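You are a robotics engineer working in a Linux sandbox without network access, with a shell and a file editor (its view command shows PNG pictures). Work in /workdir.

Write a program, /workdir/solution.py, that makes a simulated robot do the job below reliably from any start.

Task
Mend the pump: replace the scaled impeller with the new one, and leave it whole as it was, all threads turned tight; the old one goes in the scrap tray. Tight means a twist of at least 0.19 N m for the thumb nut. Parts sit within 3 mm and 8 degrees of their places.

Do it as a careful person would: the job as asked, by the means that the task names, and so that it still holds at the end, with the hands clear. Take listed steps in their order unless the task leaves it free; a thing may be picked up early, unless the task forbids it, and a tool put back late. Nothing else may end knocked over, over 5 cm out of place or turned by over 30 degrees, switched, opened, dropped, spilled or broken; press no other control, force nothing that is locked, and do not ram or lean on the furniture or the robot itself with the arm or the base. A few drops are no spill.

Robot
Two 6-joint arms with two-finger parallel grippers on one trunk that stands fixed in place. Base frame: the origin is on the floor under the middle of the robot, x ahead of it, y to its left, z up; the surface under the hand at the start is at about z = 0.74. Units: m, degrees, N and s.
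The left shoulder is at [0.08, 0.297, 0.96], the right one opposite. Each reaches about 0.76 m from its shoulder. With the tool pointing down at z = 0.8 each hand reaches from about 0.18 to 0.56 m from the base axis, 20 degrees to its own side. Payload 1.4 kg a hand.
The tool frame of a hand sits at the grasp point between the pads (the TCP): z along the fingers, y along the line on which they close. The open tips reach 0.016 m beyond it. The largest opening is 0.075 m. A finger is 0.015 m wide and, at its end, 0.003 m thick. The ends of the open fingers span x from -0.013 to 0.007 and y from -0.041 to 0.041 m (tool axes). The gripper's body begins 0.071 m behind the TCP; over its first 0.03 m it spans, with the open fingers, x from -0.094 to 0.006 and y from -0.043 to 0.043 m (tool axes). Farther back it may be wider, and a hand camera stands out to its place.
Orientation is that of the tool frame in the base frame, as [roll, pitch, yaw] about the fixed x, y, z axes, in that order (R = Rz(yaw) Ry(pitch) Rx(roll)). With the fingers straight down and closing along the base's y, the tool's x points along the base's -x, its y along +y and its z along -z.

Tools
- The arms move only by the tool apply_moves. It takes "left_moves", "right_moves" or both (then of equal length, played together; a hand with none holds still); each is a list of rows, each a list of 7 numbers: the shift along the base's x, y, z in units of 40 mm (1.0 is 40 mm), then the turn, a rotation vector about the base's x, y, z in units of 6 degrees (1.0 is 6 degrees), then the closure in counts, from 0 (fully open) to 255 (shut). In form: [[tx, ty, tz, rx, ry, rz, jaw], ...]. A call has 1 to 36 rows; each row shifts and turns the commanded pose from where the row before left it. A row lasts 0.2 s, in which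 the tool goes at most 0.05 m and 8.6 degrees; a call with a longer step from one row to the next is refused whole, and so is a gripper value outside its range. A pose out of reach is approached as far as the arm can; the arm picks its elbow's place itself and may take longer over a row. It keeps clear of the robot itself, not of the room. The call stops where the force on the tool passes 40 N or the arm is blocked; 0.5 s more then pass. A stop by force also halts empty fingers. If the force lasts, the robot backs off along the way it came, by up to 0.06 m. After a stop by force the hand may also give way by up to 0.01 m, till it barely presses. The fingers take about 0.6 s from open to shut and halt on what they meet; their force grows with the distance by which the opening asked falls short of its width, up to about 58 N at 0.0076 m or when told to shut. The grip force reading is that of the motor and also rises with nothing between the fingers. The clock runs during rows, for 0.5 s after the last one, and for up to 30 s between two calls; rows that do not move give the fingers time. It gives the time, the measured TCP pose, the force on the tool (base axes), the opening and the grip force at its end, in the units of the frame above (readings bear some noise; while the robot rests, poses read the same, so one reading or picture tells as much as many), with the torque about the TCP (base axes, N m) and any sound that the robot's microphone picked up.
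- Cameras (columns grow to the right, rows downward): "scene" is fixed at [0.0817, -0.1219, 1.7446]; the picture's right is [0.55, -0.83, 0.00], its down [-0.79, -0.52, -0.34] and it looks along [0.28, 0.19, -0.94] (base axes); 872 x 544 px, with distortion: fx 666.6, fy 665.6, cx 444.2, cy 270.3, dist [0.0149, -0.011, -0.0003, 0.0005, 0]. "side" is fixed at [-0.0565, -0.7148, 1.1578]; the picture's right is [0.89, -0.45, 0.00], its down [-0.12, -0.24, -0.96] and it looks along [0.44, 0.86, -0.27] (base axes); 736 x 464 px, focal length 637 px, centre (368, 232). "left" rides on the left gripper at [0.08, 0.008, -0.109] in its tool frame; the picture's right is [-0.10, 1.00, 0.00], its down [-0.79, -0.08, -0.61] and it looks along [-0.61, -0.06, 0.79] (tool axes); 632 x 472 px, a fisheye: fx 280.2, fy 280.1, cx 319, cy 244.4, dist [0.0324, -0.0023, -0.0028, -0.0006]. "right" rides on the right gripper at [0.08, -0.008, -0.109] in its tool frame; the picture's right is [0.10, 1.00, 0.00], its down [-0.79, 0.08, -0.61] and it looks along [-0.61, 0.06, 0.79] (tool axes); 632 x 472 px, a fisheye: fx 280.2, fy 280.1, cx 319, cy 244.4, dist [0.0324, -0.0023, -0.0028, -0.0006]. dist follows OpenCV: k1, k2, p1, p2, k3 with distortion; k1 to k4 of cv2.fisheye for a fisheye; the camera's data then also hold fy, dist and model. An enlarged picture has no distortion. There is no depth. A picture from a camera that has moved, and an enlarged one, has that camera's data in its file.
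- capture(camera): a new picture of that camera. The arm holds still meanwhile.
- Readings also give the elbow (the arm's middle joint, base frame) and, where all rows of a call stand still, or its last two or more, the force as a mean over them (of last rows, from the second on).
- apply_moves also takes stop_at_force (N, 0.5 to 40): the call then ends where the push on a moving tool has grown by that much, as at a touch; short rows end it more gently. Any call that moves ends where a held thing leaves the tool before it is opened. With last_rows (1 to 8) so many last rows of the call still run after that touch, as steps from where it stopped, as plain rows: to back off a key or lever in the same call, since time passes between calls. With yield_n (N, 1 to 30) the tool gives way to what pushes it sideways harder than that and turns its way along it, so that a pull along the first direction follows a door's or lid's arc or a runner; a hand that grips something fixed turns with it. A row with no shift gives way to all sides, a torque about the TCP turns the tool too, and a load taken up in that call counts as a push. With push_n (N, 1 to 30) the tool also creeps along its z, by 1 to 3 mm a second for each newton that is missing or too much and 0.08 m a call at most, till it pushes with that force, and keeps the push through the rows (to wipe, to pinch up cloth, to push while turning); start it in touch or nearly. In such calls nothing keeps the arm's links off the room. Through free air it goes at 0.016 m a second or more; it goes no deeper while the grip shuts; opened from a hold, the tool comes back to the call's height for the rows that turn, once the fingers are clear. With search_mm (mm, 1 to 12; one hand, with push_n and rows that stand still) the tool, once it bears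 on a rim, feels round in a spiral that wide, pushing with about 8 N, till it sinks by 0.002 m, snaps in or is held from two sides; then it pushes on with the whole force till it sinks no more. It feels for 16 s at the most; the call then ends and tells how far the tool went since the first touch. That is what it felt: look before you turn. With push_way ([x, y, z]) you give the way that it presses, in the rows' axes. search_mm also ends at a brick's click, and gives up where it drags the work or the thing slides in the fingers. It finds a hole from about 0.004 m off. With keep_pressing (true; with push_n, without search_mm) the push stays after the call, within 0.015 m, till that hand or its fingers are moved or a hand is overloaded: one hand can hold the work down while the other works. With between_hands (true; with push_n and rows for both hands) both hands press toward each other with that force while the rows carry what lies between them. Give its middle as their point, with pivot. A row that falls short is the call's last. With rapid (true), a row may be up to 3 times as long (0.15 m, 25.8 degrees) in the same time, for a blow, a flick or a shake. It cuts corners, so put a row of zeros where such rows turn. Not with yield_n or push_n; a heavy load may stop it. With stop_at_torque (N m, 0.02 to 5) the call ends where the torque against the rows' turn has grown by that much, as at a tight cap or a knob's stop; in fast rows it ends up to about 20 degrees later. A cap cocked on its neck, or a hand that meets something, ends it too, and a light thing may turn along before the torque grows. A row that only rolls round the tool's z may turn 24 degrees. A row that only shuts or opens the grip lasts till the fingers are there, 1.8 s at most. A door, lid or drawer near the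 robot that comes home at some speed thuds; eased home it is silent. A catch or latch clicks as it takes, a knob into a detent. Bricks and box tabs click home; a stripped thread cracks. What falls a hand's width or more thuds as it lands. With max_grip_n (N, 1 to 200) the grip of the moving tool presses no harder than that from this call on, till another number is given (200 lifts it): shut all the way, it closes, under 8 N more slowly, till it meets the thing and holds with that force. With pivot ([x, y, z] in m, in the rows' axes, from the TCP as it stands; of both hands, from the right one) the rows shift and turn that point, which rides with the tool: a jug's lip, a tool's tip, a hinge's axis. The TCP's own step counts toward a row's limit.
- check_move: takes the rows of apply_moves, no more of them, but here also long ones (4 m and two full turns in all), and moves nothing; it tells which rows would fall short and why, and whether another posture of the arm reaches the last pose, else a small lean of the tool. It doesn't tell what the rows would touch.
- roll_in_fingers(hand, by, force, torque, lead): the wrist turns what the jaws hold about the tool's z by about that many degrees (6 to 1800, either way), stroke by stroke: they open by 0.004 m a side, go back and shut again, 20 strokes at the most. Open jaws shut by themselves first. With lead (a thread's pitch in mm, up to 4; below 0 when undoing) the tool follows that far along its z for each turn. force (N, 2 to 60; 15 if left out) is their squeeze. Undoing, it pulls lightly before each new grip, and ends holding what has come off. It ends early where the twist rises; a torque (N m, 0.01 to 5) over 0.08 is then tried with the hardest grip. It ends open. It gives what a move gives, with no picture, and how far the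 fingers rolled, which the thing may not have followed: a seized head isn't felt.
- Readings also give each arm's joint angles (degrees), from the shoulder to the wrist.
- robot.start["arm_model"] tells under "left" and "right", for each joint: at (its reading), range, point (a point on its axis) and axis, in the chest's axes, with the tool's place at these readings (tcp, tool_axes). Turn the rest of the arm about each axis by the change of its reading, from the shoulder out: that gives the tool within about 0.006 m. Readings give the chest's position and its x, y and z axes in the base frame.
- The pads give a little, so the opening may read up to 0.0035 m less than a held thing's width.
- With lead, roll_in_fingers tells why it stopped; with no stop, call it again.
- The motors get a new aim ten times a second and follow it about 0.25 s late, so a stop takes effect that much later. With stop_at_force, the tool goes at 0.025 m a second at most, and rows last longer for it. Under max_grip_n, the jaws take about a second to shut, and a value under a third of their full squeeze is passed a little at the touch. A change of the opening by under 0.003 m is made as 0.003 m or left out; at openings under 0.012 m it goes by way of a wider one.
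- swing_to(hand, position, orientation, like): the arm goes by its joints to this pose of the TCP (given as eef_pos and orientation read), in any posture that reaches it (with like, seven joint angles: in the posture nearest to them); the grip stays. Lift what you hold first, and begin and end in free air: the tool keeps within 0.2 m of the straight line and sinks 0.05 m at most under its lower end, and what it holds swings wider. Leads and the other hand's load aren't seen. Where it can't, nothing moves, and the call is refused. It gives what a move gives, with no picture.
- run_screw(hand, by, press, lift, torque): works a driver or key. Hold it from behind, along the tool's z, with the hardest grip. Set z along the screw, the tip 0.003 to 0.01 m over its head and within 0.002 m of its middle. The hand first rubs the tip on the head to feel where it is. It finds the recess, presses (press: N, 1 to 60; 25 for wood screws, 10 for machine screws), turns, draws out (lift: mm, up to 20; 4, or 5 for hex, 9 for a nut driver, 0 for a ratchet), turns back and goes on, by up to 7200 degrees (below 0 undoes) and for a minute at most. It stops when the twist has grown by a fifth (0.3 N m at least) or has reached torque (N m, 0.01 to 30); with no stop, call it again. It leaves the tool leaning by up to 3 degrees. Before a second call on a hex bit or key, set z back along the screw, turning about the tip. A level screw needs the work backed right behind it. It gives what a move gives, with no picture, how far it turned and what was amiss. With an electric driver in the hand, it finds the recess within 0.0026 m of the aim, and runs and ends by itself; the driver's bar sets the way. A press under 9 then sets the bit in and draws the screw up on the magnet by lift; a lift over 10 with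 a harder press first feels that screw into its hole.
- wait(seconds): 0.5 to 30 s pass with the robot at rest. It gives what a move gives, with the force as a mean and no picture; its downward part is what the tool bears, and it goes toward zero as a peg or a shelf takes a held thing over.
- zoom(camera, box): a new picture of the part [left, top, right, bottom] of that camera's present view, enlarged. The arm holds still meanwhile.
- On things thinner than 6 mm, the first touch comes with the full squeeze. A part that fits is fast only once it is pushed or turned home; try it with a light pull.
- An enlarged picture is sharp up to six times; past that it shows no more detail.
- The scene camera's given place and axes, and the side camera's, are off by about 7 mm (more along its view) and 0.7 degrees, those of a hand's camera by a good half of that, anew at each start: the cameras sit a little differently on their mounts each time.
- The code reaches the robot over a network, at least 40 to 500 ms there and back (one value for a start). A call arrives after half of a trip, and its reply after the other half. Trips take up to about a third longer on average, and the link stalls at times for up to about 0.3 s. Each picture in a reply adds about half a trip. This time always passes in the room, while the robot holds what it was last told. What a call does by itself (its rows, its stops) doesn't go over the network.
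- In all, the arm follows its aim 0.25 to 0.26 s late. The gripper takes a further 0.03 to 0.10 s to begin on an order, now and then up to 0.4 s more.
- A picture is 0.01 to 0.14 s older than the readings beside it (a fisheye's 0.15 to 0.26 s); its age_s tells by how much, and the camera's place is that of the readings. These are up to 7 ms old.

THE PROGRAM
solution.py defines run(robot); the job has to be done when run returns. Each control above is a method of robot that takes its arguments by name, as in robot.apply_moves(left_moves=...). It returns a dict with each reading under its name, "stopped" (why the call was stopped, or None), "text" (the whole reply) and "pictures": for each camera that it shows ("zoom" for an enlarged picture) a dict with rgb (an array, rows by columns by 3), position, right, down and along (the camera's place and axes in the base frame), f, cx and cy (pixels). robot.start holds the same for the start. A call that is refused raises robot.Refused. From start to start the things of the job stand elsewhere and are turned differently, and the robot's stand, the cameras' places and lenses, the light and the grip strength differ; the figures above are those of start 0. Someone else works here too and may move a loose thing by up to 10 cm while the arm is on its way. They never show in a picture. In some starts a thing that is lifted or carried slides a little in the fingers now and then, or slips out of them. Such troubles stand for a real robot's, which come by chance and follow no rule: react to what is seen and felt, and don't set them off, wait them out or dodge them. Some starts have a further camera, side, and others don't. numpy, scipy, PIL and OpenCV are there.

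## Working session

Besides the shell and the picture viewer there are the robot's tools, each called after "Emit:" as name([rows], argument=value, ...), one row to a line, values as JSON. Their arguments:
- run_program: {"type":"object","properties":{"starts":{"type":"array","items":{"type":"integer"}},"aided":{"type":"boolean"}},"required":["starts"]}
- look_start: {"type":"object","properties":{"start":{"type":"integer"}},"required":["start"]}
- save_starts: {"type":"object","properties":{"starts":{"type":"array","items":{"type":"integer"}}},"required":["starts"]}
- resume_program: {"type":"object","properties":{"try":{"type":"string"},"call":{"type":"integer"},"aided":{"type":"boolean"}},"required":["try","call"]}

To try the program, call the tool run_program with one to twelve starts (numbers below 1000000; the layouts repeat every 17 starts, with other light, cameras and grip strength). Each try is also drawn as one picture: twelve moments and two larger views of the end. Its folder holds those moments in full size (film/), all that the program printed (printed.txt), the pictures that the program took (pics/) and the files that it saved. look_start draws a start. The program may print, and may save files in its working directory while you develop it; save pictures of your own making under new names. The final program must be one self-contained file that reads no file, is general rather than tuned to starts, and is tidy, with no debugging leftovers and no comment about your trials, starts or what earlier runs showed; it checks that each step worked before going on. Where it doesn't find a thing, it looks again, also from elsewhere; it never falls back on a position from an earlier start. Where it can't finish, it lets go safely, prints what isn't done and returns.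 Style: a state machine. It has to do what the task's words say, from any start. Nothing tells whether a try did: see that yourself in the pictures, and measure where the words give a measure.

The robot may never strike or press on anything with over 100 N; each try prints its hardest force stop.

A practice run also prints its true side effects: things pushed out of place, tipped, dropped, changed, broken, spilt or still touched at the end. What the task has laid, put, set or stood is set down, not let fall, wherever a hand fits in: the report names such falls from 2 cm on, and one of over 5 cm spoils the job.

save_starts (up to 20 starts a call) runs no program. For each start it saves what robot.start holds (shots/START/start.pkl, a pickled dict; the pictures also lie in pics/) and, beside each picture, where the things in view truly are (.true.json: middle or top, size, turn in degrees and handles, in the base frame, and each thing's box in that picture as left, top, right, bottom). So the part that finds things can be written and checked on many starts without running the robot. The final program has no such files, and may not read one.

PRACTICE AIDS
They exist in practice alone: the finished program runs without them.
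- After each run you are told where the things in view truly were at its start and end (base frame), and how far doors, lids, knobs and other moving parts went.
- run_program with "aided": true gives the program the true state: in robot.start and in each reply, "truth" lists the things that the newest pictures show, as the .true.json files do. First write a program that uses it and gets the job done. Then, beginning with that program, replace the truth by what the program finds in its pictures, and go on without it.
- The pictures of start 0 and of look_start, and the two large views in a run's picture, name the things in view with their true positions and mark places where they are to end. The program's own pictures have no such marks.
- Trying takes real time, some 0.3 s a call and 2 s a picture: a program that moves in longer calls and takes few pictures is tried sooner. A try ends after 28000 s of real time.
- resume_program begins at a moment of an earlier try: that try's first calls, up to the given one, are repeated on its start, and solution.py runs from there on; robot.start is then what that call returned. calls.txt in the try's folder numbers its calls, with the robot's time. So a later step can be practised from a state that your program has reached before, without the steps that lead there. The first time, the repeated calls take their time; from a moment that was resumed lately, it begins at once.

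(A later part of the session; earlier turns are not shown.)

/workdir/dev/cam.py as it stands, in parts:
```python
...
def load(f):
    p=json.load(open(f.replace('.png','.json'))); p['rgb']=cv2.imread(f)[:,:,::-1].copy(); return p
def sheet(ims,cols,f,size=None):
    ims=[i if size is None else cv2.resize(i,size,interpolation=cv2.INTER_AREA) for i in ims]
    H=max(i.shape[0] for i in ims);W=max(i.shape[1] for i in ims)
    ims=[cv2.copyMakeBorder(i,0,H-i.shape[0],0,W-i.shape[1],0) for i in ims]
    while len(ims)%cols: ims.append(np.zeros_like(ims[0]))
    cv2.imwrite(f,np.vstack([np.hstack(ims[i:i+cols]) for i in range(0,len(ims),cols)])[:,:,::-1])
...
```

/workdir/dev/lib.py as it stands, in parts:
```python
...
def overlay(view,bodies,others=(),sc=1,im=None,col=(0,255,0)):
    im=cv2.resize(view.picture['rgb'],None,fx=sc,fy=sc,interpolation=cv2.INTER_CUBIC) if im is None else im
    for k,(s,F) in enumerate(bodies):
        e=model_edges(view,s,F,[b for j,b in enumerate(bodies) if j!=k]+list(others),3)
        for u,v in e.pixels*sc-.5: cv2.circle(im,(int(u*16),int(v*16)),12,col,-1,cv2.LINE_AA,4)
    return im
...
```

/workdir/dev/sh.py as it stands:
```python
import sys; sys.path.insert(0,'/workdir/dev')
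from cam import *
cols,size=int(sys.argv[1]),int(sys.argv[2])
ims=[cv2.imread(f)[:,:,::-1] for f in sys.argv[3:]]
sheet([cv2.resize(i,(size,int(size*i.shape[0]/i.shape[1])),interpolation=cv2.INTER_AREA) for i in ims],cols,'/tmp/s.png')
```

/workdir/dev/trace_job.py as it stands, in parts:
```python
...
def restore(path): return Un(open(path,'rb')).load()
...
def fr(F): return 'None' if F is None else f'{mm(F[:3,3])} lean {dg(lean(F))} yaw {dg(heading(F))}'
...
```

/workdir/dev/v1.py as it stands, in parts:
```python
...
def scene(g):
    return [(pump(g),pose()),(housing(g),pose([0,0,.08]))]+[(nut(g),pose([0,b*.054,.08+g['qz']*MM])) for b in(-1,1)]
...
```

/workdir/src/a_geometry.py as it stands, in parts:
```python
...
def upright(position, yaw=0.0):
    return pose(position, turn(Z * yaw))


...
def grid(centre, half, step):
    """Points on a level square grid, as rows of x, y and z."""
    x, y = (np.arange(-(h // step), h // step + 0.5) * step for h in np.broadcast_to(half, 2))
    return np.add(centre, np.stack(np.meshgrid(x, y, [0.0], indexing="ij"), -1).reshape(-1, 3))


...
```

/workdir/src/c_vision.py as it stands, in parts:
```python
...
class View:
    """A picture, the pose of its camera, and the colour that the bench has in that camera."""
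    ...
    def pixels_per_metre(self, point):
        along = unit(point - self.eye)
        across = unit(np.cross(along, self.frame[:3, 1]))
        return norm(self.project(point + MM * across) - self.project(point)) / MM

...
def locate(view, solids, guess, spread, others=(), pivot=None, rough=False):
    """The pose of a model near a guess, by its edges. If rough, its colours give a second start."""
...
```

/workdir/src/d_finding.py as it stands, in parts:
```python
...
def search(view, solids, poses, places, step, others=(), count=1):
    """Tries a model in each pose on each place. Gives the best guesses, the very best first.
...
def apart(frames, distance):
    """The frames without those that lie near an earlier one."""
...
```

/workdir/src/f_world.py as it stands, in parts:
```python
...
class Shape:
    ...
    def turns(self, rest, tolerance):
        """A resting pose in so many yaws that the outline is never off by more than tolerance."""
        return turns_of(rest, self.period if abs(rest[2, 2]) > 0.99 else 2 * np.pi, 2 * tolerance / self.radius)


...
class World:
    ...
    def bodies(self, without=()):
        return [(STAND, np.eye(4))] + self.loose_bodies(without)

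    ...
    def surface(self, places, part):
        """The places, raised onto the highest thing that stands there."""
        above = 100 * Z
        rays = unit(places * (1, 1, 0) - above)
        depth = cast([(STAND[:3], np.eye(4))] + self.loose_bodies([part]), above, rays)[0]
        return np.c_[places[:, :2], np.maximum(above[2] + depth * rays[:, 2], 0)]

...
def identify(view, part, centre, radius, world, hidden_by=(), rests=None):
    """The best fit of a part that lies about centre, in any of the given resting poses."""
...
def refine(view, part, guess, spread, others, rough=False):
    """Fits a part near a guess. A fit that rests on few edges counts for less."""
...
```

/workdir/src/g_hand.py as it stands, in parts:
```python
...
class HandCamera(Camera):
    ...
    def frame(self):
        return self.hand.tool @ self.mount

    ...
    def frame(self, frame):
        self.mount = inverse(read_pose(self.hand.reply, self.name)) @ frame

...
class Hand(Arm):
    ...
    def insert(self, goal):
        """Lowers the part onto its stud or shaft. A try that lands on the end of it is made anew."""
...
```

```bash
cd /workdir; cat src/h_job.py dev/trace_job.py dev/lib.py dev/build.py
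```

```text
# ---------------------------------------------------------------- the job

class State(Enum):
    FIND_PUMP = auto()
    FIND_PARTS = auto()
    UNSCREW_NUT = auto()
    LIFT_HOUSING = auto()
    SCRAP_OLD = auto()
    FIT_NEW = auto()
    FIT_HOUSING = auto()
    START_NUT = auto()
    TIGHTEN_NUT = auto()
    INSPECT = auto()
    RECOVER = auto()
    DONE = auto()


class Job:
    """The state machine. Which state comes next follows from where the parts are."""

    RELAY = 7.0     # the cost of putting a part down on the way, to take it anew
    PATIENCE = 40   # how many steps beyond the plan may be spent

    def __init__(self, robot):
        self.robot, self.world = robot, World()
        self.scene = Camera(robot, "scene")
        self.hands = [Hand(robot, name, self.world) for name in ("left", "right")]
        self.active = None
        self.pump_found = self.inspected = False
        self.to_tighten = []
        self.state, self.steps = State.FIND_PUMP, 0
        self.handlers = {
            State.FIND_PUMP: self.find_pump, State.FIND_PARTS: self.find_parts,
            State.UNSCREW_NUT: self.unscrew_nut, State.LIFT_HOUSING: self.lift_housing,
            State.SCRAP_OLD: self.scrap_old, State.FIT_NEW: self.fit_new, State.FIT_HOUSING: self.fit_housing,
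            State.START_NUT: self.start_nut, State.TIGHTEN_NUT: self.tighten_nut,
            State.INSPECT: self.inspect, State.RECOVER: self.recover}

    def run(self):
        while self.state is not State.DONE and self.steps < 15 + self.PATIENCE:
            self.step()
        self.finish()

    def step(self):
        self.steps += 1
        try:
            self.handlers[self.state]()
            self.state = self.next_state()
        except (Trouble, self.robot.Refused) as trouble:
            print(f"{self.state.name}: {trouble}")
            self.state = State.RECOVER

    def next_state(self):
        world = self.world
        if not self.pump_found:
            return State.FIND_PUMP
        if any(part.frame is None for part in world.parts):
            return State.FIND_PARTS
        if not (world.new.seated and world.scrapped):
            if not world.new.seated and any(nut.mounted or nut.holder for nut in world.nuts):
                return State.UNSCREW_NUT
            if not world.new.seated and (world.housing.mounted or world.housing.holder):
                return State.LIFT_HOUSING
            return State.FIT_NEW if world.scrapped or world.new.holder else State.SCRAP_OLD
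        if not world.housing.seated:
            return State.FIT_HOUSING
        if any(nut.mounted for nut in self.to_tighten):
            return State.TIGHTEN_NUT
        if not all(nut.mounted for nut in world.nuts):
            return State.START_NUT
        return State.DONE if self.inspected else State.INSPECT

    # ------------------------------------------------------------ looking round

    def use(self, hand):
        """Makes a hand the one that works, with the other out of its way."""
        for other in self.hands:
            if other is not hand:
                other.park()
        self.active = hand
        if self.pump_found and not hand.calibrated and not hand.part:
            hand.calibrate()
        return hand

    def cameras(self):
        """The scene camera with both arms out of its view, and then the hands' cameras from several places."""
        for hand in self.hands:
            hand.park()
        yield self.scene
        for place in ((0.27, 0.12, 0.2, -25, 5), (0.30, 0.28, 0.2, 10, 15), (0.40, 0.18, 0.2, -80, 10)):
            for hand in self.hands:
                if not hand.part:
                    self.use(hand).go(hand.station(*place), WIDEST)
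                    yield hand.camera

    def find_pump(self):
        places = grid((0.42, 0, BENCH_HEIGHT), (0.2, 0.35), 12 * MM)
        spread = np.r_[8 * MM, 8 * MM, 6 * MM, 0.7 * DEG, 0.7 * DEG, 8 * DEG]
        for camera in self.cameras():
            guesses = search(camera.overview(), WHOLE_PUMP, turns_of(np.eye(4), 2 * np.pi, 20 * DEG),
                             places, 12 * MM, camera.body())[:4]
            if not guesses:
                continue
            view = camera.look(guesses[0][:3, 3] + Z * 70 * MM, 130 * MM)
            fit = max((locate(view, WHOLE_PUMP, guess, spread, camera.body(), rough=True) for guess in guesses), key=SCORE)
            if fit.score > FITS:
                base = inverse(upright(np.r_[fit.frame[:2, 3], BENCH_HEIGHT], heading(fit.frame)))
                self.scene.frame = (inverse(fit.frame) if camera is self.scene else base) @ self.scene.frame
                for hand in self.hands:
                    hand.calibration.base = base
                self.pump_found = True
                return
        raise Trouble("the pump is not to be seen")

    def find_parts(self):
        """Looks for every part whose place is not known, and maps the bench."""
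        world = self.world
        for camera in self.cameras():
            view = camera.overview()
            for part in world.parts:
                if part.frame is None:
                    self.find(part, camera, view)
            if camera is self.scene:
                world.bench = BenchMap(view, world.bodies())
            if all(part.frame is not None for part in world.parts):
                return
        raise Trouble("a part is not to be seen")

    def find(self, part, camera, view):
        world, shape = self.world, part.shape
        step = max(4 * MM, shape.radius / 6)
        places = world.surface(grid((-0.06, 0, 0), (0.26, 0.45), step), part)
        others = world.bodies([part]) + camera.body()
        places = places[gaps([body for body in world.loose_bodies([part]) if body[0] is part.solids], places + Z * 8 * MM) > 0]
        guesses = search(view, part.solids, shape.turns(np.eye(4), 2 * step), places, step, others, count=4)
        guesses = apart(guesses, 20 * MM)[:4] + ([] if part.last_seen is None else [part.last_seen])
        best = Fit(None)
        for guess in guesses:
            if best.score < SURE:
                centre, radius = guess[:3, 3], 10 * MM + shape.radius / 2
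                close = camera.look(centre + Z * shape.height / 2, shape.radius + 2 * radius)
                best = max(best, identify(close, part, centre, radius, world, camera.body()), key=SCORE)
        if best.score > FITS:
            part.frame = part.last_seen = best.frame

    # ------------------------------------------------------------ moving parts

    def goals_on_bench(self, part, penalty=0.0):
        return [(penalty + 0.3 * rank, upright(spot, yaw)) for rank, spot in enumerate(self.world.spots(part))
                for yaw in np.arange(24) * 15 * DEG]

    def goals_in_tray(self):
        return [(0, self.world.tray.frame @ upright(Z * TRAY_FLOOR * MM, yaw)) for yaw in np.arange(24) * 15 * DEG]

    def goals_on_seat(self, part):
        return [(0, part.seat @ upright((0, 0, 0), yaw))
                for yaw in np.arange(0, 2 * np.pi - 0.01, part.shape.period or 15 * DEG)]

    def take(self, part, goals):
        """Picks a part up with the hand and the grip that serve best for one of its goals."""
        while not part.holder:
            options = [(hand.awkwardness(tool) + 0.5 * (hand is not self.active), hand, grip, tool)
                       for grip in part.shape.grips for tool in grip.tools(part.frame) for hand in self.hands]
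            best, limit = None, 40.0
            for bound, hand, grip, tool in sorted(options, key=lambda option: option[0]):
                if bound >= limit:
                    break
                cost = hand.strain(tool, part, grip) + 0.5 * (hand is not self.active)
                if cost < limit:
                    goal, rest = hand.best_goal(part, grip, inverse(tool) @ part.frame, goals, limit - cost)
                    if goal is not None:
                        best, limit = (hand, grip, tool), cost + rest
            if best is None:
                raise Trouble(f"there is no way to take the {part.name}")
            hand, grip, tool = best
            tight = part.mounted and part.shape.grips is IMPELLER_GRIPS
            if self.use(hand).pick(part, grip, tool) and tight:
                hand.pull_off()
        return part.holder

    def bring(self, part, goals):
        """Carries a part to just above the best of its goals. Gives the hand and that goal."""
        hand = self.take(part, goals)
        goal = hand.best_goal(part, hand.grip, hand.hold, goals)[0]
        if goal is None:
            raise Trouble(f"there is no place to which to bring the {part.name}")
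        height = part.entry + 20 * MM if self.on_seat(part, goal) else goal[2, 3] + HOVER
        hand.go(shifted(goal, Z * (height - goal[2, 3])) @ inverse(hand.hold))
        hand.check_hold()
        return hand, goal

    @staticmethod
    def on_seat(part, goal):
        return norm(goal[:3, 3] - part.seat[:3, 3]) < MM

    def set_aside(self, hand, goal):
        part = hand.part
        if hand.is_bare(goal):
            hand.set_down(goal)
            hand.spot(part)

    def fit(self, part, force):
        """Puts a part on its stud or shaft and pushes it down. Gives the hand, or None if it got only half way."""
        if part.mounted:
            hand = self.take_in_place(part)
            goal = part.seat @ upright((0, 0, 0), heading(part.frame) - part.yaw_miss)
        else:
            hand, goal = self.bring(part, self.goals_on_seat(part) + self.relay(part))
            if not self.on_seat(part, goal):
                return self.set_aside(hand, goal)
            hand.sight()
            hand.insert(goal)
        if part in self.world.nuts:
            goal = shifted(goal, Z * (NUT_ON_THREAD - goal[2, 3]))
        if part is self.world.housing:
            hand.carry(goal, free=False, step=4 * MM)
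        hand.press(goal, force)
        hand.let_go()
        hand.rise()
        hand.sight()
        hand.spot(part)
        return hand

    def relay(self, part):
        return self.goals_on_bench(part, self.RELAY + 0.1 * self.steps)

    def plan_strokes(self, nut):
        """The hand, its pitch and the range of yaws that serve best for turning a nut."""
        options = []
        for hand in self.hands:
            for pitch in np.array([15, 20, 25, 30]) * DEG:
                low, high = hand.sweep(nut, pitch)
                if high - low > 60 * DEG:
                    cost = hand.strain(nut.shape.grips[0].tool(nut.frame, (low + high) / 2, pitch), nut, nut.shape.grips[0])
                    cost += (np.pi - high + low) / (25 * DEG) + 0.5 * (hand is not self.active)
                    options.append((cost, hand, pitch, low, high))
        if not options:
            raise Trouble("a thumb nut is out of reach")
        return min(options, key=lambda option: option[0])[1:]

    # ------------------------------------------------------------ the states

    def unscrew_nut(self):
        nut = max(self.world.nuts, key=lambda nut: (bool(nut.holder), nut.mounted))
        if nut.mounted:
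            hand, *strokes = self.plan_strokes(nut)
            self.use(hand).unscrew(nut, *strokes)
        self.set_aside(*self.bring(nut, self.goals_on_bench(nut)))

    def lift_housing(self):
        housing = self.world.housing
        self.set_aside(*self.bring(housing, self.goals_on_bench(housing)))

    def scrap_old(self):
        old, tray = self.world.old, self.world.tray
        hand, goal = self.bring(old, self.goals_in_tray() + self.relay(old))
        if norm((goal - tray.frame)[:2, 3]) > MM:
            return self.set_aside(hand, goal)
        before = tray.frame
        hand.spot(tray)
        if norm((tray.frame - before)[:2, 3]) < 15 * MM:
            hand.set_down(shifted(goal, (tray.frame - before)[:3, 3]))
            hand.spot(old)

    def fit_new(self):
        self.fit(self.world.new, 33)

    def fit_housing(self):
        self.fit(self.world.housing, 18)

    def start_nut(self):
        nut = max(self.world.nuts, key=lambda nut: (bool(nut.holder), not nut.mounted))
        self.to_tighten = [nut] + [other for other in self.world.nuts if other is not nut]
        self.fit(nut, 5)

    def tighten_nut(self):
        nut = next(nut for nut in self.to_tighten if nut.mounted)
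        hand, *strokes = self.plan_strokes(nut)
        if not self.use(hand).screw_down(nut, *strokes):
            raise Trouble("the thumb nut does not get tight")
        self.to_tighten.remove(nut)

    def inspect(self):
        self.inspected = True

    def recover(self):
        """Sorts out what the hand has after a trouble, and gets it clear."""
        hand = self.active
        if hand is None:
            return
        if hand.part and not hand.holds(hand.grip):
            part = hand.part
            part.last_seen, part.frame = hand.carried, None
            hand.part = part.holder = None
        if not hand.part:
            hand.set_jaw(max(hand.width + 12 * MM, 35 * MM), max_grip_n=FULL_GRIP)

    def finish(self):
        for hand in self.hands:
            hand.park()


def run(robot):
    Job(robot).run()
"""Runs the job with logging (dev.txt), overlays (ov/) and checkpoints (ck/STEP_cCALL.pkl)."""
import lib, io, functools, traceback
from lib import *
class Tap:
    def __init__(s,robot): s.r=robot; s.start=robot.start; s.calls=0; s.log=[]; s.Refused=robot.Refused; s.t=0
    def __getstate__(s): return dict(start=s.start,calls=s.calls,log=[],t=s.t)
    def __setstate__(s,d): s.__dict__.update(d)
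    def attach(s,robot): s.r=robot; s.Refused=robot.Refused
    def __getattr__(s,name):
        if name.startswith('_') or name=='r': raise AttributeError(name)
        def call(**kw):
            rep=getattr(s.r,name)(**kw); s.calls+=1; s.t=rep.get('t',s.t)
            s.log.append((s.calls,name,kw,{k:v for k,v in rep.items() if k!='pictures'}))
            if rep.get('stopped') or rep.get('heard'): log('   !!',rep.get('stopped'),rep.get('heard'))
            return rep
        return call
CONST={n:getattr(lib,n) for n in ('NUT','HOUSING','OLD_IMPELLER','NEW_IMPELLER','STAND','TRAY')}
CONST.update({n+'.solids':c.solids for n,c in list(CONST.items()) if isinstance(c,Shape)})
CONST.update({f'{n}.g{k}':g for n,c in list(CONST.items()) if isinstance(c,Shape) for k,g in enumerate(c.grips)})
class P(pickle.Pickler):
    def persistent_id(s,o): return next((n for n,c in CONST.items() if c is o),None)
class Un(pickle.Unpickler):
    def persistent_load(s,n): return CONST[n]
def restore(path): return Un(open(path,'rb')).load()
LOG=None; TAP=None; LAST={}
def log(*a):
    if LOG: print(f'c{TAP.calls} t{TAP.t:.0f}',*a,file=LOG,flush=True)
def fr(F): return 'None' if F is None else f'{mm(F[:3,3])} lean {dg(lean(F))} yaw {dg(heading(F))}'
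def hs(h): return f"tip {mm(tip_of(h.tool))} yaw {dg(facing(h.tool))} p {dg(pitch_of(h.tool))} w {mm(h.width)} F {np.round(h.reply[h.name+'_force'],0)}"
def after(owner,name,report):
    f=getattr(owner,name)
    @functools.wraps(f)
    def g(*a,**k):
        pre=(a[0].tool if isinstance(a[0],Arm) else None); t0=time.process_time()
        try: r=f(*a,**k)
        except Trouble as e:
            if name in('spot','check_hold','pick','insert'): report(pre,'TROUBLE',*a,**k)
            raise
        LAST['cpu']=time.process_time()-t0; report(pre,r,*a,**k); return r
    setattr(owner,name,g)
def picture(tag):
    best=LAST.pop('best',None)
    if best and LOG:
        v,s,f,o=best
        try: shot(f'ov/{TAP.calls:04d}_{tag}',overlay(v,[(s,f.frame)],o))
        except Exception: pass
        return f'score {f.score:.2f} n {f.points:.0f}'
    return ''
def on_locate(pre,f,view,solids,guess,spread,others=(),*a,**k):
    b=LAST.get('best')
    if b is None or b[0] is not view or f.score>b[2].score: LAST['best']=(view,solids,f,others)
def install():
    after(lib,'locate',on_locate)
    after(lib,'locate_fingers',lambda pre,f,*a:log('  fingers',round(f.score,2),mm(f.frame[:3,3])))
    after(Hand,'sight',lambda pre,r,h:log('  sight',h.name[0],r,picture('sight'),np.round(difference(h.tool@pose(TIP),pre@pose(TIP))*U,1)))
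    after(Hand,'spot',lambda pre,r,h,p:log('  spot',p.name,r or '',picture('spot'),fr(p.frame)))
    after(Hand,'check_hold',lambda pre,r,h:log('  hold',r if isinstance(r,str) else '',picture('hold'),fr(h.carried),'rel',mm(apply(h.hold,Z*h.grip.height))))
    after(Hand,'is_bare',lambda pre,r,h,g:log('  bare',r,mm(g[:2,3])))
    after(Hand,'pick',lambda pre,r,h,p,g,t:log('  pick',h.name[0],p.name,r,hs(h),'plan',mm(tip_of(t))))
    after(Hand,'align',lambda pre,r,h,*a:log('  align',fr(h.carried)))
    after(Hand,'insert',lambda pre,r,h,g:log('  insert',r or '',fr(h.carried),hs(h)))
    after(Hand,'press',lambda pre,r,h,g,f:log('  press',fr(h.carried),hs(h)))
    after(Hand,'pull_off',lambda pre,r,h:log('  pulled',fr(h.carried),hs(h)))
    after(Hand,'let_go',lambda pre,r,h:log('  let_go',fr(pre@h.hold),hs(h)))
    after(Hand,'stroke',lambda pre,r,h,n,p,a,b,s,*x:log('  stroke',h.name[0],f'z {mm(n.frame[2,3])} grip {s} tz {h.twist}',hs(h)))
    after(Job,'plan_strokes',lambda pre,r,j,n:log('  strokes',r[0].name,dg(np.array(r[1:])),f"cpu {LAST['cpu']:.1f}"))
    after(Job,'find',lambda pre,r,j,p,c,v:log('  find',p.name,c.name,picture('find'),fr(p.frame),f"cpu {LAST['cpu']:.1f}"))
    after(Job,'find_pump',lambda pre,r,j:log('  pump',picture('pump'),fr(inverse(j.hands[0].calibration.base))))
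def run(real,ck=None,until=None):
    global LOG,TAP
    os.makedirs('ov',exist_ok=True); os.makedirs('ck',exist_ok=True); LOG=open('dev.txt','a'); install()
    if ck: job=restore(ck); TAP=job.robot; TAP.attach(real)
    else: TAP=Tap(real); job=Job(TAP)
    step=Job.step
    class Halt(Exception): pass
    def traced(j):
        P(open(f'ck/{j.steps:02d}_c{TAP.calls}.pkl','wb')).dump(j)
        if until is not None and j.steps>=until: raise Halt
        log(f'STEP {j.steps}',j.state.name,f'cpu {time.process_time():.0f}'); step(j)
    Job.step=traced
    lib.print=lambda *a:(log('PRINT',*a),print(*a))
    try: job.run(); log('END',job.state.name,f'cpu {time.process_time():.0f}')
    except Halt: pass
    except Exception: log(traceback.format_exc()); raise
    finally: pickle.dump(TAP.log,open('calls.pkl','wb'))
import sys,glob,os,pickle,time
sys.path.insert(0,'/workdir/dev')
for _f in sorted(glob.glob(os.environ.get('SRC','/workdir/src')+'/[a-z]_*.py')): exec(compile(open(_f).read(),_f,'exec'))
from cam import sheet, load
np.set_printoptions(precision=2,suppress=True,linewidth=200,legacy='1.25')
U=np.array([1e3]*3+[180/np.pi]*3)
def overlay(view,bodies,others=(),sc=1,im=None,col=(0,255,0)):
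    im=cv2.resize(view.picture['rgb'],None,fx=sc,fy=sc,interpolation=cv2.INTER_CUBIC) if im is None else im
    for k,(s,F) in enumerate(bodies):
        e=model_edges(view,s,F,[b for j,b in enumerate(bodies) if j!=k]+list(others),3)
        for u,v in e.pixels*sc-.5: cv2.circle(im,(int(u*16),int(v*16)),12,col,-1,cv2.LINE_AA,4)
    return im
def benches(start): return {c:View(p,camera_pose(p)).bench_colour(BENCH_POINTS) for c,p in start['pictures'].items() if c!='side'}
def loadp(path): return pickle.load(open(path,'rb'))
def mm(v): return np.round(np.asarray(v)*1e3,1)
def dg(v): return np.round(np.degrees(v),1)
def shot(name,rgb): cv2.imwrite(name+'.jpg',rgb[:,:,::-1],[1,88])
"""build.py final -> solution.py from src;  build.py dev [checkpoint] [until] -> traced stub"""
import sys,glob
if sys.argv[1]=='final':
    open('/workdir/solution.py','w').write('\n'.join(open(f).read() for f in sorted(glob.glob('/workdir/src/[a-z]_*.py'))))
else:
    import time,os,shutil
    snap=f'/workdir/dev/snap/{int(time.time())}'; os.makedirs(snap)
    for f in glob.glob('/workdir/src/[a-z]_*.py'): shutil.copy(f,snap)
    ck=repr(sys.argv[2]) if len(sys.argv)>2 and sys.argv[2]!='-' else None; until=sys.argv[3] if len(sys.argv)>3 else 'None'
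    open('/workdir/solution.py','w').write(f"import sys,os; sys.path.insert(0,'/workdir/dev'); os.environ['SRC']='{snap}'\nimport trace_job\ndef run(robot): trace_job.run(robot,{ck},{until})\n")
```

```bash
cd /workdir; ls runs | tail -5; ls runs/022_start1/pics | head -40; ls runs/022_start3/pics | head -40; cat runs/022_start1/dev.txt | head -70
```

```text
019_start0
020_start0
021_start0
022_start1
022_start3
000_left.json
000_left.png
000_right.json
000_right.png
000_scene.json
000_scene.png
000_side.json
000_side.png
004_scene.json
004_scene.png
005_zoom.json
005_zoom.png
006_scene.json
006_scene.png
007_zoom.json
007_zoom.png
008_zoom.json
008_zoom.png
009_zoom.json
009_zoom.png
010_zoom.json
010_zoom.png
011_zoom.json
011_zoom.png
016_zoom.json
016_zoom.png
018_zoom.json
018_zoom.png
021_zoom.json
021_zoom.png
023_zoom.json
023_zoom.png
026_left.json
026_left.png
027_zoom.json
027_zoom.png
028_zoom.json
028_zoom.png
029_zoom.json
029_zoom.png
000_left.json
000_left.png
000_right.json
000_right.png
000_scene.json
000_scene.png
000_side.json
000_side.png
004_scene.json
004_scene.png
005_zoom.json
005_zoom.png
006_scene.json
006_scene.png
007_zoom.json
007_zoom.png
008_zoom.json
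008_zoom.png
009_zoom.json
009_zoom.png
011_zoom.json
011_zoom.png
013_zoom.json
013_zoom.png
018_zoom.json
018_zoom.png
020_zoom.json
020_zoom.png
023_zoom.json
023_zoom.png
025_zoom.json
025_zoom.png
028_zoom.json
028_zoom.png
c0 t0 STEP 0 FIND_PUMP cpu 1
c4 t5   pump score 0.93 n 741 [ 458.1 -101.7  740. ] lean 0.0 yaw -0.5
c4 t5 STEP 1 FIND_PARTS cpu 4
c9 t5   find scrap tray scene score 0.47 n 127 None cpu 2.9
c10 t5   find new impeller scene score 0.91 n 221 [  61.9 -196.4   -1. ] lean 0.3 yaw -4.6 cpu 2.6
c15 t25   fingers 0.98 [-0.  -2.5  4.3]
c17 t28   sight l True score 0.89 n 446 [ 0.2  0.4  3.5  0.4 -2.2 -1. ]
c19 t31   sight l True score 0.93 n 437 [-0.6 -0.5 -0.6 -0.   0.2 -0.1]
c25 t34   find scrap tray left score 0.22 n 28 None cpu 2.9
c31 t49   fingers 0.99 [ 2.4  0.9 -0.4]
c33 t52   sight r True score 0.90 n 468 [-1.6  1.6  0.9 -0.3  0.3  0.8]
c35 t56   sight r True score 0.92 n 438 [ 0.8 -0.9 -0.2 -0.   0.3 -0.2]
c37 t60   sight r True score 0.95 n 402 [ 0.7 -0.9  0.  -0.1  0.1 -0.2]
c40 t63   find scrap tray right score 0.87 n 76 [ 29.6 146.9  -0.2] lean 0.6 yaw 70.4 cpu 0.9
c40 t63 STEP 2 UNSCREW_NUT cpu 17
c40 t63   strokes right [ 25.  -52.2 117.8] cpu 0.4
c42 t69   sight r True score 0.92 n 377 [ 0.9 -0.2  0.5 -0.1 -0.  -0.1]
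c43 t69   spot thumb nut  score 0.85 n 128 [  0.4  53.6 115.6] lean 0.3 yaw 0.0
c46 t76   stroke r z 116.1 grip 200 tz -0.12 tip [ -1.1  53.7 117.2] yaw 117.5 p 24.9 w 24.4 F [-15.  -6.  -3.]
c48 t83   stroke r z 116.6 grip 200 tz -0.11 tip [ -1.5  55.  119.6] yaw 117.9 p 25.3 w 24.8 F [-12.  -4.   0.]
c50 t90   stroke r z 117.0 grip 200 tz -0.1 tip [ -1.5  55.3 120. ] yaw 117.9 p 25.3 w 24.6 F [-1.  1.  0.]
c52 t97   stroke r z 117.5 grip 200 tz -0.08 tip [ -1.9  55.9 120.6] yaw 117.6 p 25.5 w 24.4 F [-10.  -2.   0.]
c54 t104   stroke r z 118.0 grip 200 tz -0.12 tip [ -1.8  55.7 121.1] yaw 117.6 p 25.6 w 24.8 F [-4. -1. -0.]
c55 t104   spot thumb nut  score 0.89 n 82 [ -0.2  52.9 119. ] lean 0.2 yaw -0.0
c57 t112   stroke r z 119.5 grip 200 tz -0.12 tip [ -1.5  55.9 122.9] yaw 117.7 p 25.5 w 24.6 F [-1.  0. -0.]
c59 t120   stroke r z 119.9 grip 200 tz -0.12 tip [ -1.6  55.1 122.3] yaw 117.7 p 25.3 w 24.4 F [-15.  -4.  -0.]
c61 t127   stroke r z 120.4 grip 200 tz -0.11 tip [ -2.1  55.8 122.4] yaw 117.5 p 25.3 w 24.8 F [-10.  -3.   1.]
c63 t134   stroke r z 120.9 grip 200 tz -0.09 tip [ -2.1  55.7 124.4] yaw 117.7 p 25.5 w 24.6 F [-10.  -2.   0.]
c66 t142   stroke r z 121.4 grip 200 tz -0.1 tip [ -1.9  55.4 124.3] yaw 117.0 p 25.4 w 24.4 F [-10.  -3.   1.]
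c68 t144   spot thumb nut  score 0.93 n 79 [ -1.   52.1 122.7] lean 0.2 yaw -0.0
c70 t151   stroke r z 122.2 grip 200 tz -0.09 tip [ -1.9  55.5 126.3] yaw 117.2 p 25.5 w 24.8 F [-11.  -3.   0.]
c73 t160   stroke r z 122.2 grip 200 tz -0.16 tip [ -2.   55.9 126.5] yaw 117.4 p 25.5 w 24.6 F [-10.  -3.   0.]
c76 t168   stroke r z 122.2 grip 200 tz -0.06 tip [ -1.9  55.6 126.1] yaw 117.9 p 25.5 w 24.4 F [-12.  -5.   0.]
c79 t175   stroke r z 122.2 grip 200 tz -0.11 tip [ -1.7  55.1 126. ] yaw 117.9 p 25.4 w 24.8 F [-12.  -4.   1.]
c82 t181   hold  score 0.91 n 82 [-123.3  111.    41.9] lean 0.5 yaw -75.2 rel [-0.  -0.1  8.6]
c83 t181   bare True [-120.  115.]
c86 t186   let_go [-121.4  113.6    0.1] lean 0.4 yaw -74.9 tip [-119.5  115.8    3.9] yaw 43.1 p 24.5 w 37.8 F [ 0. -0.  1.]
c88 t187   spot thumb nut  score 0.95 n 127 [-121.7  114.5    1.1] lean 0.6 yaw -74.9
c88 t187 STEP 3 UNSCREW_NUT cpu 20
c88 t187   strokes right [ 15.  -64.6 105.4] cpu 0.3
c90 t193   sight r True score 0.89 n 464 [-0.2  1.2 -0.1  0.   0.2 -0.1]
c91 t193   spot thumb nut  score 0.92 n 124 [ -0.2 -53.6 116.1] lean 0.8 yaw 0.0
c94 t200   stroke r z 116.6 grip 200 tz -0.12 tip [ -0.7 -51.4 122.8] yaw 105.4 p 15.8 w 24.8 F [-12.  -2.  -1.]
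c96 t207   stroke r z 117.0 grip 200 tz -0.11 tip [ -0.5 -52.3 121.1] yaw 105.4 p 15.5 w 24.6 F [-7. -2.  0.]
c98 t214   stroke r z 117.5 grip 200 tz -0.12 tip [ -0.5 -53.  120.7] yaw 105.7 p 15.1 w 24.4 F [-11.  -3.  -0.]
c100 t220   stroke r z 118.0 grip 200 tz -0.1 tip [ -0.7 -52.7 121.7] yaw 105.4 p 15.1 w 24.8 F [-7. -0.  0.]
c102 t228   stroke r z 118.4 grip 200 tz -0.12 tip [ -0.6 -52.4 121.3] yaw 105.2 p 15.2 w 24.6 F [-9. -2.  1.]
c103 t228   spot thumb nut  score 0.85 n 85 [ -0.1 -54.2 118.2] lean 0.3 yaw -0.0
c105 t236   stroke r z 118.7 grip 200 tz -0.09 tip [ -0.4 -52.5 122.1] yaw 105.2 p 15.3 w 24.4 F [-2.  0.  0.]
c107 t242   stroke r z 119.1 grip 200 tz -0.12 tip [ -0.3 -53.3 122.3] yaw 105.6 p 14.9 w 24.8 F [-12.  -2.   0.]
c109 t250   stroke r z 119.6 grip 200 tz -0.11 tip [  0.1 -53.6 122.5] yaw 105.4 p 15.0 w 24.6 F [-1.  0.  1.]
c111 t257   stroke r z 120.1 grip 200 tz -0.13 tip [ -0.4 -52.8 122.3] yaw 105.4 p 15.2 w 24.6 F [-12.  -2.  -0.]
c113 t264   stroke r z 120.6 grip 200 tz -0.09 tip [ -0.  -53.3 123. ] yaw 105.6 p 14.8 w 24.8 F [-12.  -2.  -1.]
c114 t264   spot thumb nut  score 0.81 n 85 [  0.3 -54.3 120. ] lean 0.2 yaw 0.0
c116 t272   stroke r z 120.5 grip 200 tz -0.11 tip [ -0.3 -53.4 122.7] yaw 105.6 p 14.8 w 24.4 F [-12.  -2.   0.]
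c118 t280   stroke r z 120.9 grip 200 tz -0.13 tip [ -0.5 -53.2 122.8] yaw 105.6 p 14.8 w 24.4 F [-10.  -2.   0.]
c121 t288   stroke r z 121.4 grip 200 tz -0.09 tip [ -0.4 -53.1 123.2] yaw 105.5 p 15.0 w 24.8 F [-8. -2.  0.]
c122 t289 PRINT UNSCREW_NUT: there is no place to which to bring the thumb nut
c122 t289 STEP 4 RECOVER cpu 23
```

```bash
cd /workdir; python dev/sh.py 3 520 runs/022_start1/pics/006_scene.png runs/022_start1/pics/00[789]_zoom.png runs/022_start1/pics/026_left.png runs/022_start1/pics/027_zoom.png; cat runs/022_start3/dev.txt | head -16
```

```text
c0 t0 STEP 0 FIND_PUMP cpu 0
c4 t6   pump score 0.95 n 770 [461.8 -54.6 740. ] lean 0.0 yaw -0.1
c4 t6 STEP 1 FIND_PARTS cpu 4
c6 t6   find scrap tray scene score 0.98 n 124 [ -1.  168.5  -1.9] lean 2.2 yaw -2.0 cpu 1.0
c10 t6   find new impeller scene score 0.65 n 144 [-100.   -74.8   -2.5] lean 0.2 yaw 87.0 cpu 33.0
c10 t6 STEP 2 UNSCREW_NUT cpu 39
c10 t6   strokes left [  20.  -121.7   48.3] cpu 0.4
c15 t57   fingers 0.98 [-0.2  2.3  0. ]
c17 t60   sight l True score 0.85 n 469 [ 6.9  4.8 -1.7  2.5 -0.7 -2.7]
c19 t64   sight l True score 0.90 n 430 [-0.2 -0.6 -0.7  0.  -0.1 -0. ]
c21 t68   sight l True score 0.96 n 369 [-0.2  0.6 -0.7  0.2  0.2  0.1]
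c21 t68 PRINT UNSCREW_NUT: a pose is out of reach
c21 t68 STEP 3 RECOVER cpu 41
c22 t70 STEP 4 UNSCREW_NUT cpu 41
c22 t70   strokes left [  15.  -121.7   48.3] cpu 0.4
c22 t70 PRINT UNSCREW_NUT: a pose is out of reach
```

View /tmp/s.png

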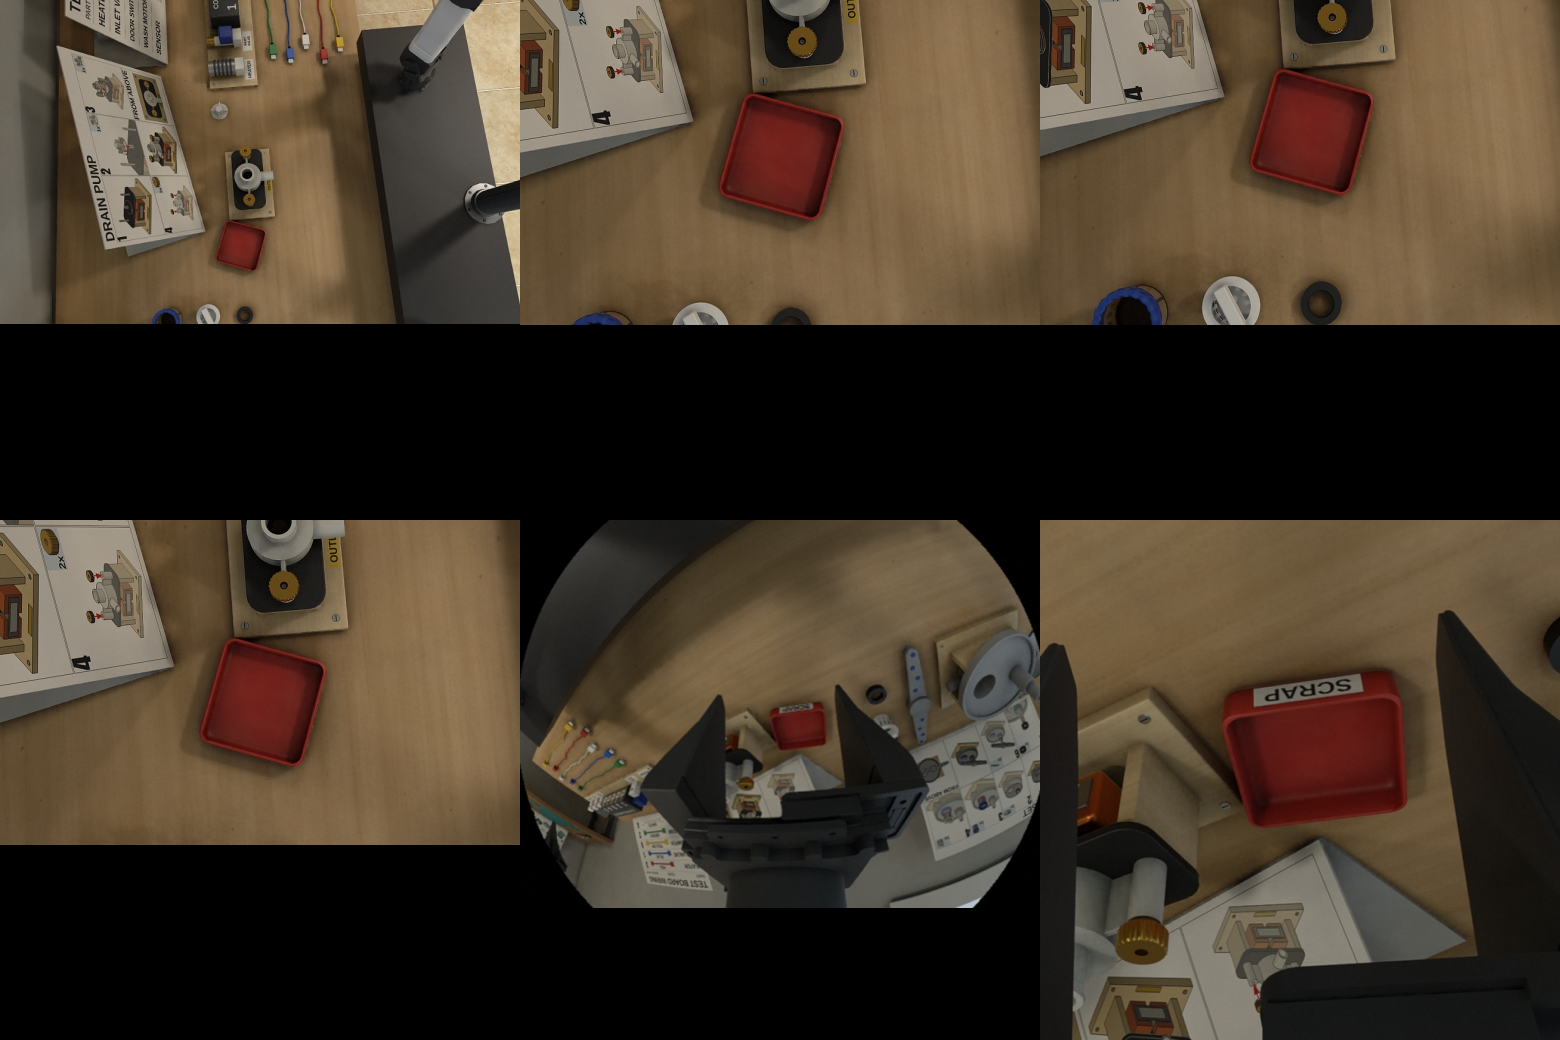

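```bash
cd /workdir; cat dev/cam.py dev/sh.py; ls runs/022_start1/ck runs/022_start3/ck; cat > /tmp/a.py <<'E'
import sys; sys.path.insert(0,'/workdir/dev')
from trace_job import *
job=restore(glob.glob('/workdir/runs/022_start1/ck/01_*')[0]); w=job.world
v=View(load('/workdir/runs/022_start1/pics/006_scene.png'),job.scene.frame,job.scene.bench)
part=w.tray; shape=part.shape; step=max(4*MM,shape.radius/6)
print(step, shape.radius, len(shape.turns(np.eye(4),2*step)))
places = w.surface(grid((-0.06, 0, 0), (0.26, 0.45), step), part)
g=search(v,part.solids,shape.turns(np.eye(4),2*step),places,step,w.bodies([part]),count=4)
for x in apart(g,20*MM)[:4]: print(fr(x))
z=View(load('/workdir/runs/022_start1/pics/007_zoom.png'),job.scene.frame,job.scene.bench)
c=g[0][:3,3]; r=10*MM+shape.radius/2
f=identify(z,part,c,r,w); print(f.score,fr(f.frame))
step=max(2*MM,r/16); places=w.surface(grid(c,r,step),part); poses=shape.turns(np.eye(4),step+.08*shape.radius); print(len(poses))
for x in search(z,part.solids,poses,places,step,w.bodies([part])): print(fr(x))
E
python /tmp/a.py
```

```text
import numpy as np, cv2, json
from kin import *
def cam_pose(p):
    return pose(p['position'],Rot.from_matrix(np.array([p['right'],p['down'],p['along']]).T).as_matrix())
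def proj_cam(p,X):
    X=np.atleast_2d(X); z=np.maximum(X[:,2],1e-3); x=X[:,0]/z; y=X[:,1]/z
    m=p.get('model')
    if m=='fisheye':
        rr=np.hypot(X[:,0],X[:,1])+1e-12; th=np.arctan2(rr,X[:,2]); k=p['dist']; t2=th*th
        d=th*(1+t2*(k[0]+t2*(k[1]+t2*(k[2]+t2*k[3])))); x=X[:,0]/rr*d; y=X[:,1]/rr*d
    elif m=='radial':
        k1,k2,p1,p2,k3=p['dist']; r2=np.minimum(x*x+y*y,2); g=1+r2*(k1+r2*(k2+r2*k3))
        x,y=x*g+2*p1*x*y+p2*(r2+2*x*x),y*g+p1*(r2+2*y*y)+2*p2*x*y
    return np.c_[p['cx']+p['f']*x,p['cy']+p.get('fy',p['f'])*y]
def proj(p,P,T=None):
    T=cam_pose(p) if T is None else T
    return proj_cam(p,(np.atleast_2d(P)-T[:3,3])@T[:3,:3])
def load(f):
    p=json.load(open(f.replace('.png','.json'))); p['rgb']=cv2.imread(f)[:,:,::-1].copy(); return p
def sheet(ims,cols,f,size=None):
    ims=[i if size is None else cv2.resize(i,size,interpolation=cv2.INTER_AREA) for i in ims]
    H=max(i.shape[0] for i in ims);W=max(i.shape[1] for i in ims)
    ims=[cv2.copyMakeBorder(i,0,H-i.shape[0],0,W-i.shape[1],0) for i in ims]
    while len(ims)%cols: ims.append(np.zeros_like(ims[0]))
    cv2.imwrite(f,np.vstack([np.hstack(ims[i:i+cols]) for i in range(0,len(ims),cols)])[:,:,::-1])
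def zoom_on(robot,name,base,T,c,rad):
    d=np.array(c)-T[:3,3]; d/=np.linalg.norm(d)
    u=np.cross(d,T[:3,1]);u/=np.linalg.norm(u);v=np.cross(d,u)
    uv=proj(base,np.array([c+rad*k for k in (u,-u,v,-v)]),T)
    H,W=base['rgb'].shape[:2]
    box=[max(0,uv[:,0].min()),max(0,uv[:,1].min()),min(W,uv[:,0].max()),min(H,uv[:,1].max())]
    return robot.zoom(camera=name,box=[int(b) for b in box])['pictures']['zoom']
import sys; sys.path.insert(0,'/workdir/dev')
from cam import *
cols,size=int(sys.argv[1]),int(sys.argv[2])
ims=[cv2.imread(f)[:,:,::-1] for f in sys.argv[3:]]
sheet([cv2.resize(i,(size,int(size*i.shape[0]/i.shape[1])),interpolation=cv2.INTER_AREA) for i in ims],cols,'/tmp/s.png')
runs/022_start1/ck:
00_c0.pkl
01_c4.pkl
02_c40.pkl
03_c88.pkl
04_c122.pkl
05_c122.pkl

runs/022_start3/ck:
00_c0.pkl
01_c4.pkl
02_c10.pkl
03_c21.pkl
04_c22.pkl
05_c22.pkl
0.011400645693215021 0.06840387415929013 2
[ 31.2 148.2   0. ] lean 0.0 yaw 0.0
[ 42.6 171.    0. ] lean 0.0 yaw 0.0
[ 31.2 125.4   0. ] lean 0.0 yaw 45.0
[  8.4 159.6   0. ] lean 0.0 yaw 0.0
0.4568627450980392 [ 28.6 147.6  -0.3] lean 1.4 yaw 66.2
7
[ 28.4 148.2   0. ] lean 0.0 yaw 64.3
[ 28.4 145.4   0. ] lean 0.0 yaw 77.1
[ 31.2 139.9   0. ] lean 0.0 yaw 0.0
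[ 39.5 151.    0. ] lean 0.0 yaw 51.4
[ 34.  148.2   0. ] lean 0.0 yaw 38.6
[ 34.  145.4   0. ] lean 0.0 yaw 12.9
[ 31.2 148.2   0. ] lean 0.0 yaw 25.7
```

```bash
cd /workdir; cat >> /tmp/a.py <<'E'
from scipy.spatial.transform import Rotation
F=upright(np.array([29.6,146.9,0])*MM,70.4*DEG)
f2=locate(z,part.solids,F,np.r_[4*MM,4*MM,2*MM,1*DEG,1*DEG,5*DEG],w.bodies([part])); print(f2.score,fr(f2.frame))
a=overlay(z,[(part.solids,f.frame)],w.bodies([part]),sc=2); b=overlay(z,[(part.solids,f2.frame)],w.bodies([part]),sc=2)
sheet([a[250:800,600:1200],b[250:800,600:1200]],2,'/tmp/s.png')
E
python /tmp/a.py | tail -1; python - <<'E'
import json,glob
for s in range(17):
    t=json.load(open(glob.glob(f'/workdir/shots/{s}/pics/*scene.true.json')[0]))
    L=t if isinstance(t,list) else t.get('things',t)
    print(s,[(x.get('size'),x.get('turn')) for x in L if 'tray' in x['name']])
E
```

```text
0.9892262487757101 [ 30.7 147.   -3.4] lean 0.5 yaw 70.0
0 [([0.1, 0.1, 0.025], None)]
1 [([0.1, 0.1, 0.025], None)]
2 [([0.1, 0.1, 0.025], None)]
3 [([0.1, 0.1, 0.025], None)]
4 [([0.1, 0.1, 0.025], None)]
5 [([0.1, 0.1, 0.025], None)]
6 [([0.1, 0.1, 0.025], None)]
7 [([0.1, 0.1, 0.025], None)]
8 [([0.1, 0.1, 0.025], None)]
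9 [([0.1, 0.1, 0.025], None)]
10 [([0.1, 0.1, 0.025], None)]
11 [([0.1, 0.1, 0.025], None)]
12 [([0.1, 0.1, 0.025], None)]
13 [([0.1, 0.1, 0.025], None)]
14 [([0.1, 0.1, 0.025], None)]
15 [([0.1, 0.1, 0.025], None)]
16 [([0.1, 0.1, 0.025], None)]
```

View /tmp/s.png

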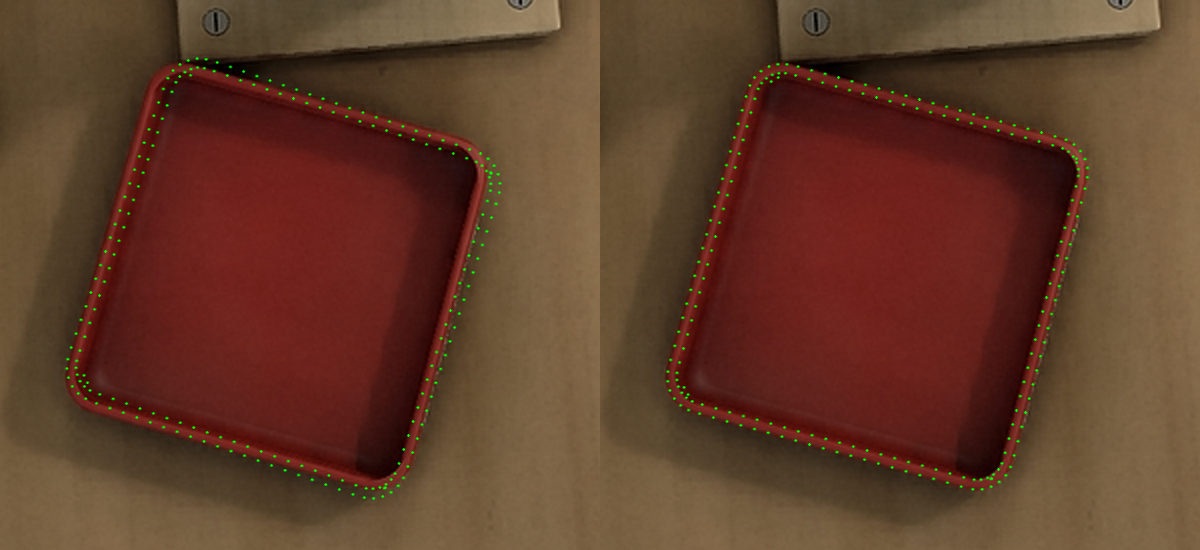

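```bash
cd /workdir; cat > /tmp/a.py <<'E'
import sys; sys.path.insert(0,'/workdir/dev')
from trace_job import *
job=restore(glob.glob('/workdir/runs/022_start3/ck/02_*')[0]); w=job.world
part=w.new; print(fr(part.frame)); ims=[]
for n in ('008','009','011','013'):
    z=View(load(f'/workdir/runs/022_start3/pics/{n}_zoom.png'),job.scene.frame,job.scene.bench)
    t=time.process_time()
    f=refine(z,part,part.frame,np.r_[4*MM,4*MM,2*MM,4*DEG,4*DEG,10*DEG],w.bodies([part])); print(n,f.score,fr(f.frame),time.process_time()-t, z.pixels_per_metre(part.frame[:3,3]))
    ims.append(overlay(z,[(part.solids,f.frame)],w.bodies([part])))
sheet(ims,2,'/tmp/s.png')
E
python /tmp/a.py
```

```text
[-100.   -74.8   -2.5] lean 0.2 yaw 87.0
008 0.8459869848156182 [-100.   -74.8   -2.7] lean 0.2 yaw 87.0 0.46008666100000006 4384.482031570111
009 0.0 [-100.   -74.8   -2.5] lean 0.2 yaw 87.0 0.06429506399999996 6713.892191926279
011 0.0 [-100.   -74.8   -2.5] lean 0.2 yaw 87.0 0.06079350000000017 7204.979424106848
013 0.0 [-100.   -74.8   -2.5] lean 0.2 yaw 87.0 0.063863153 5135.411604473083
```

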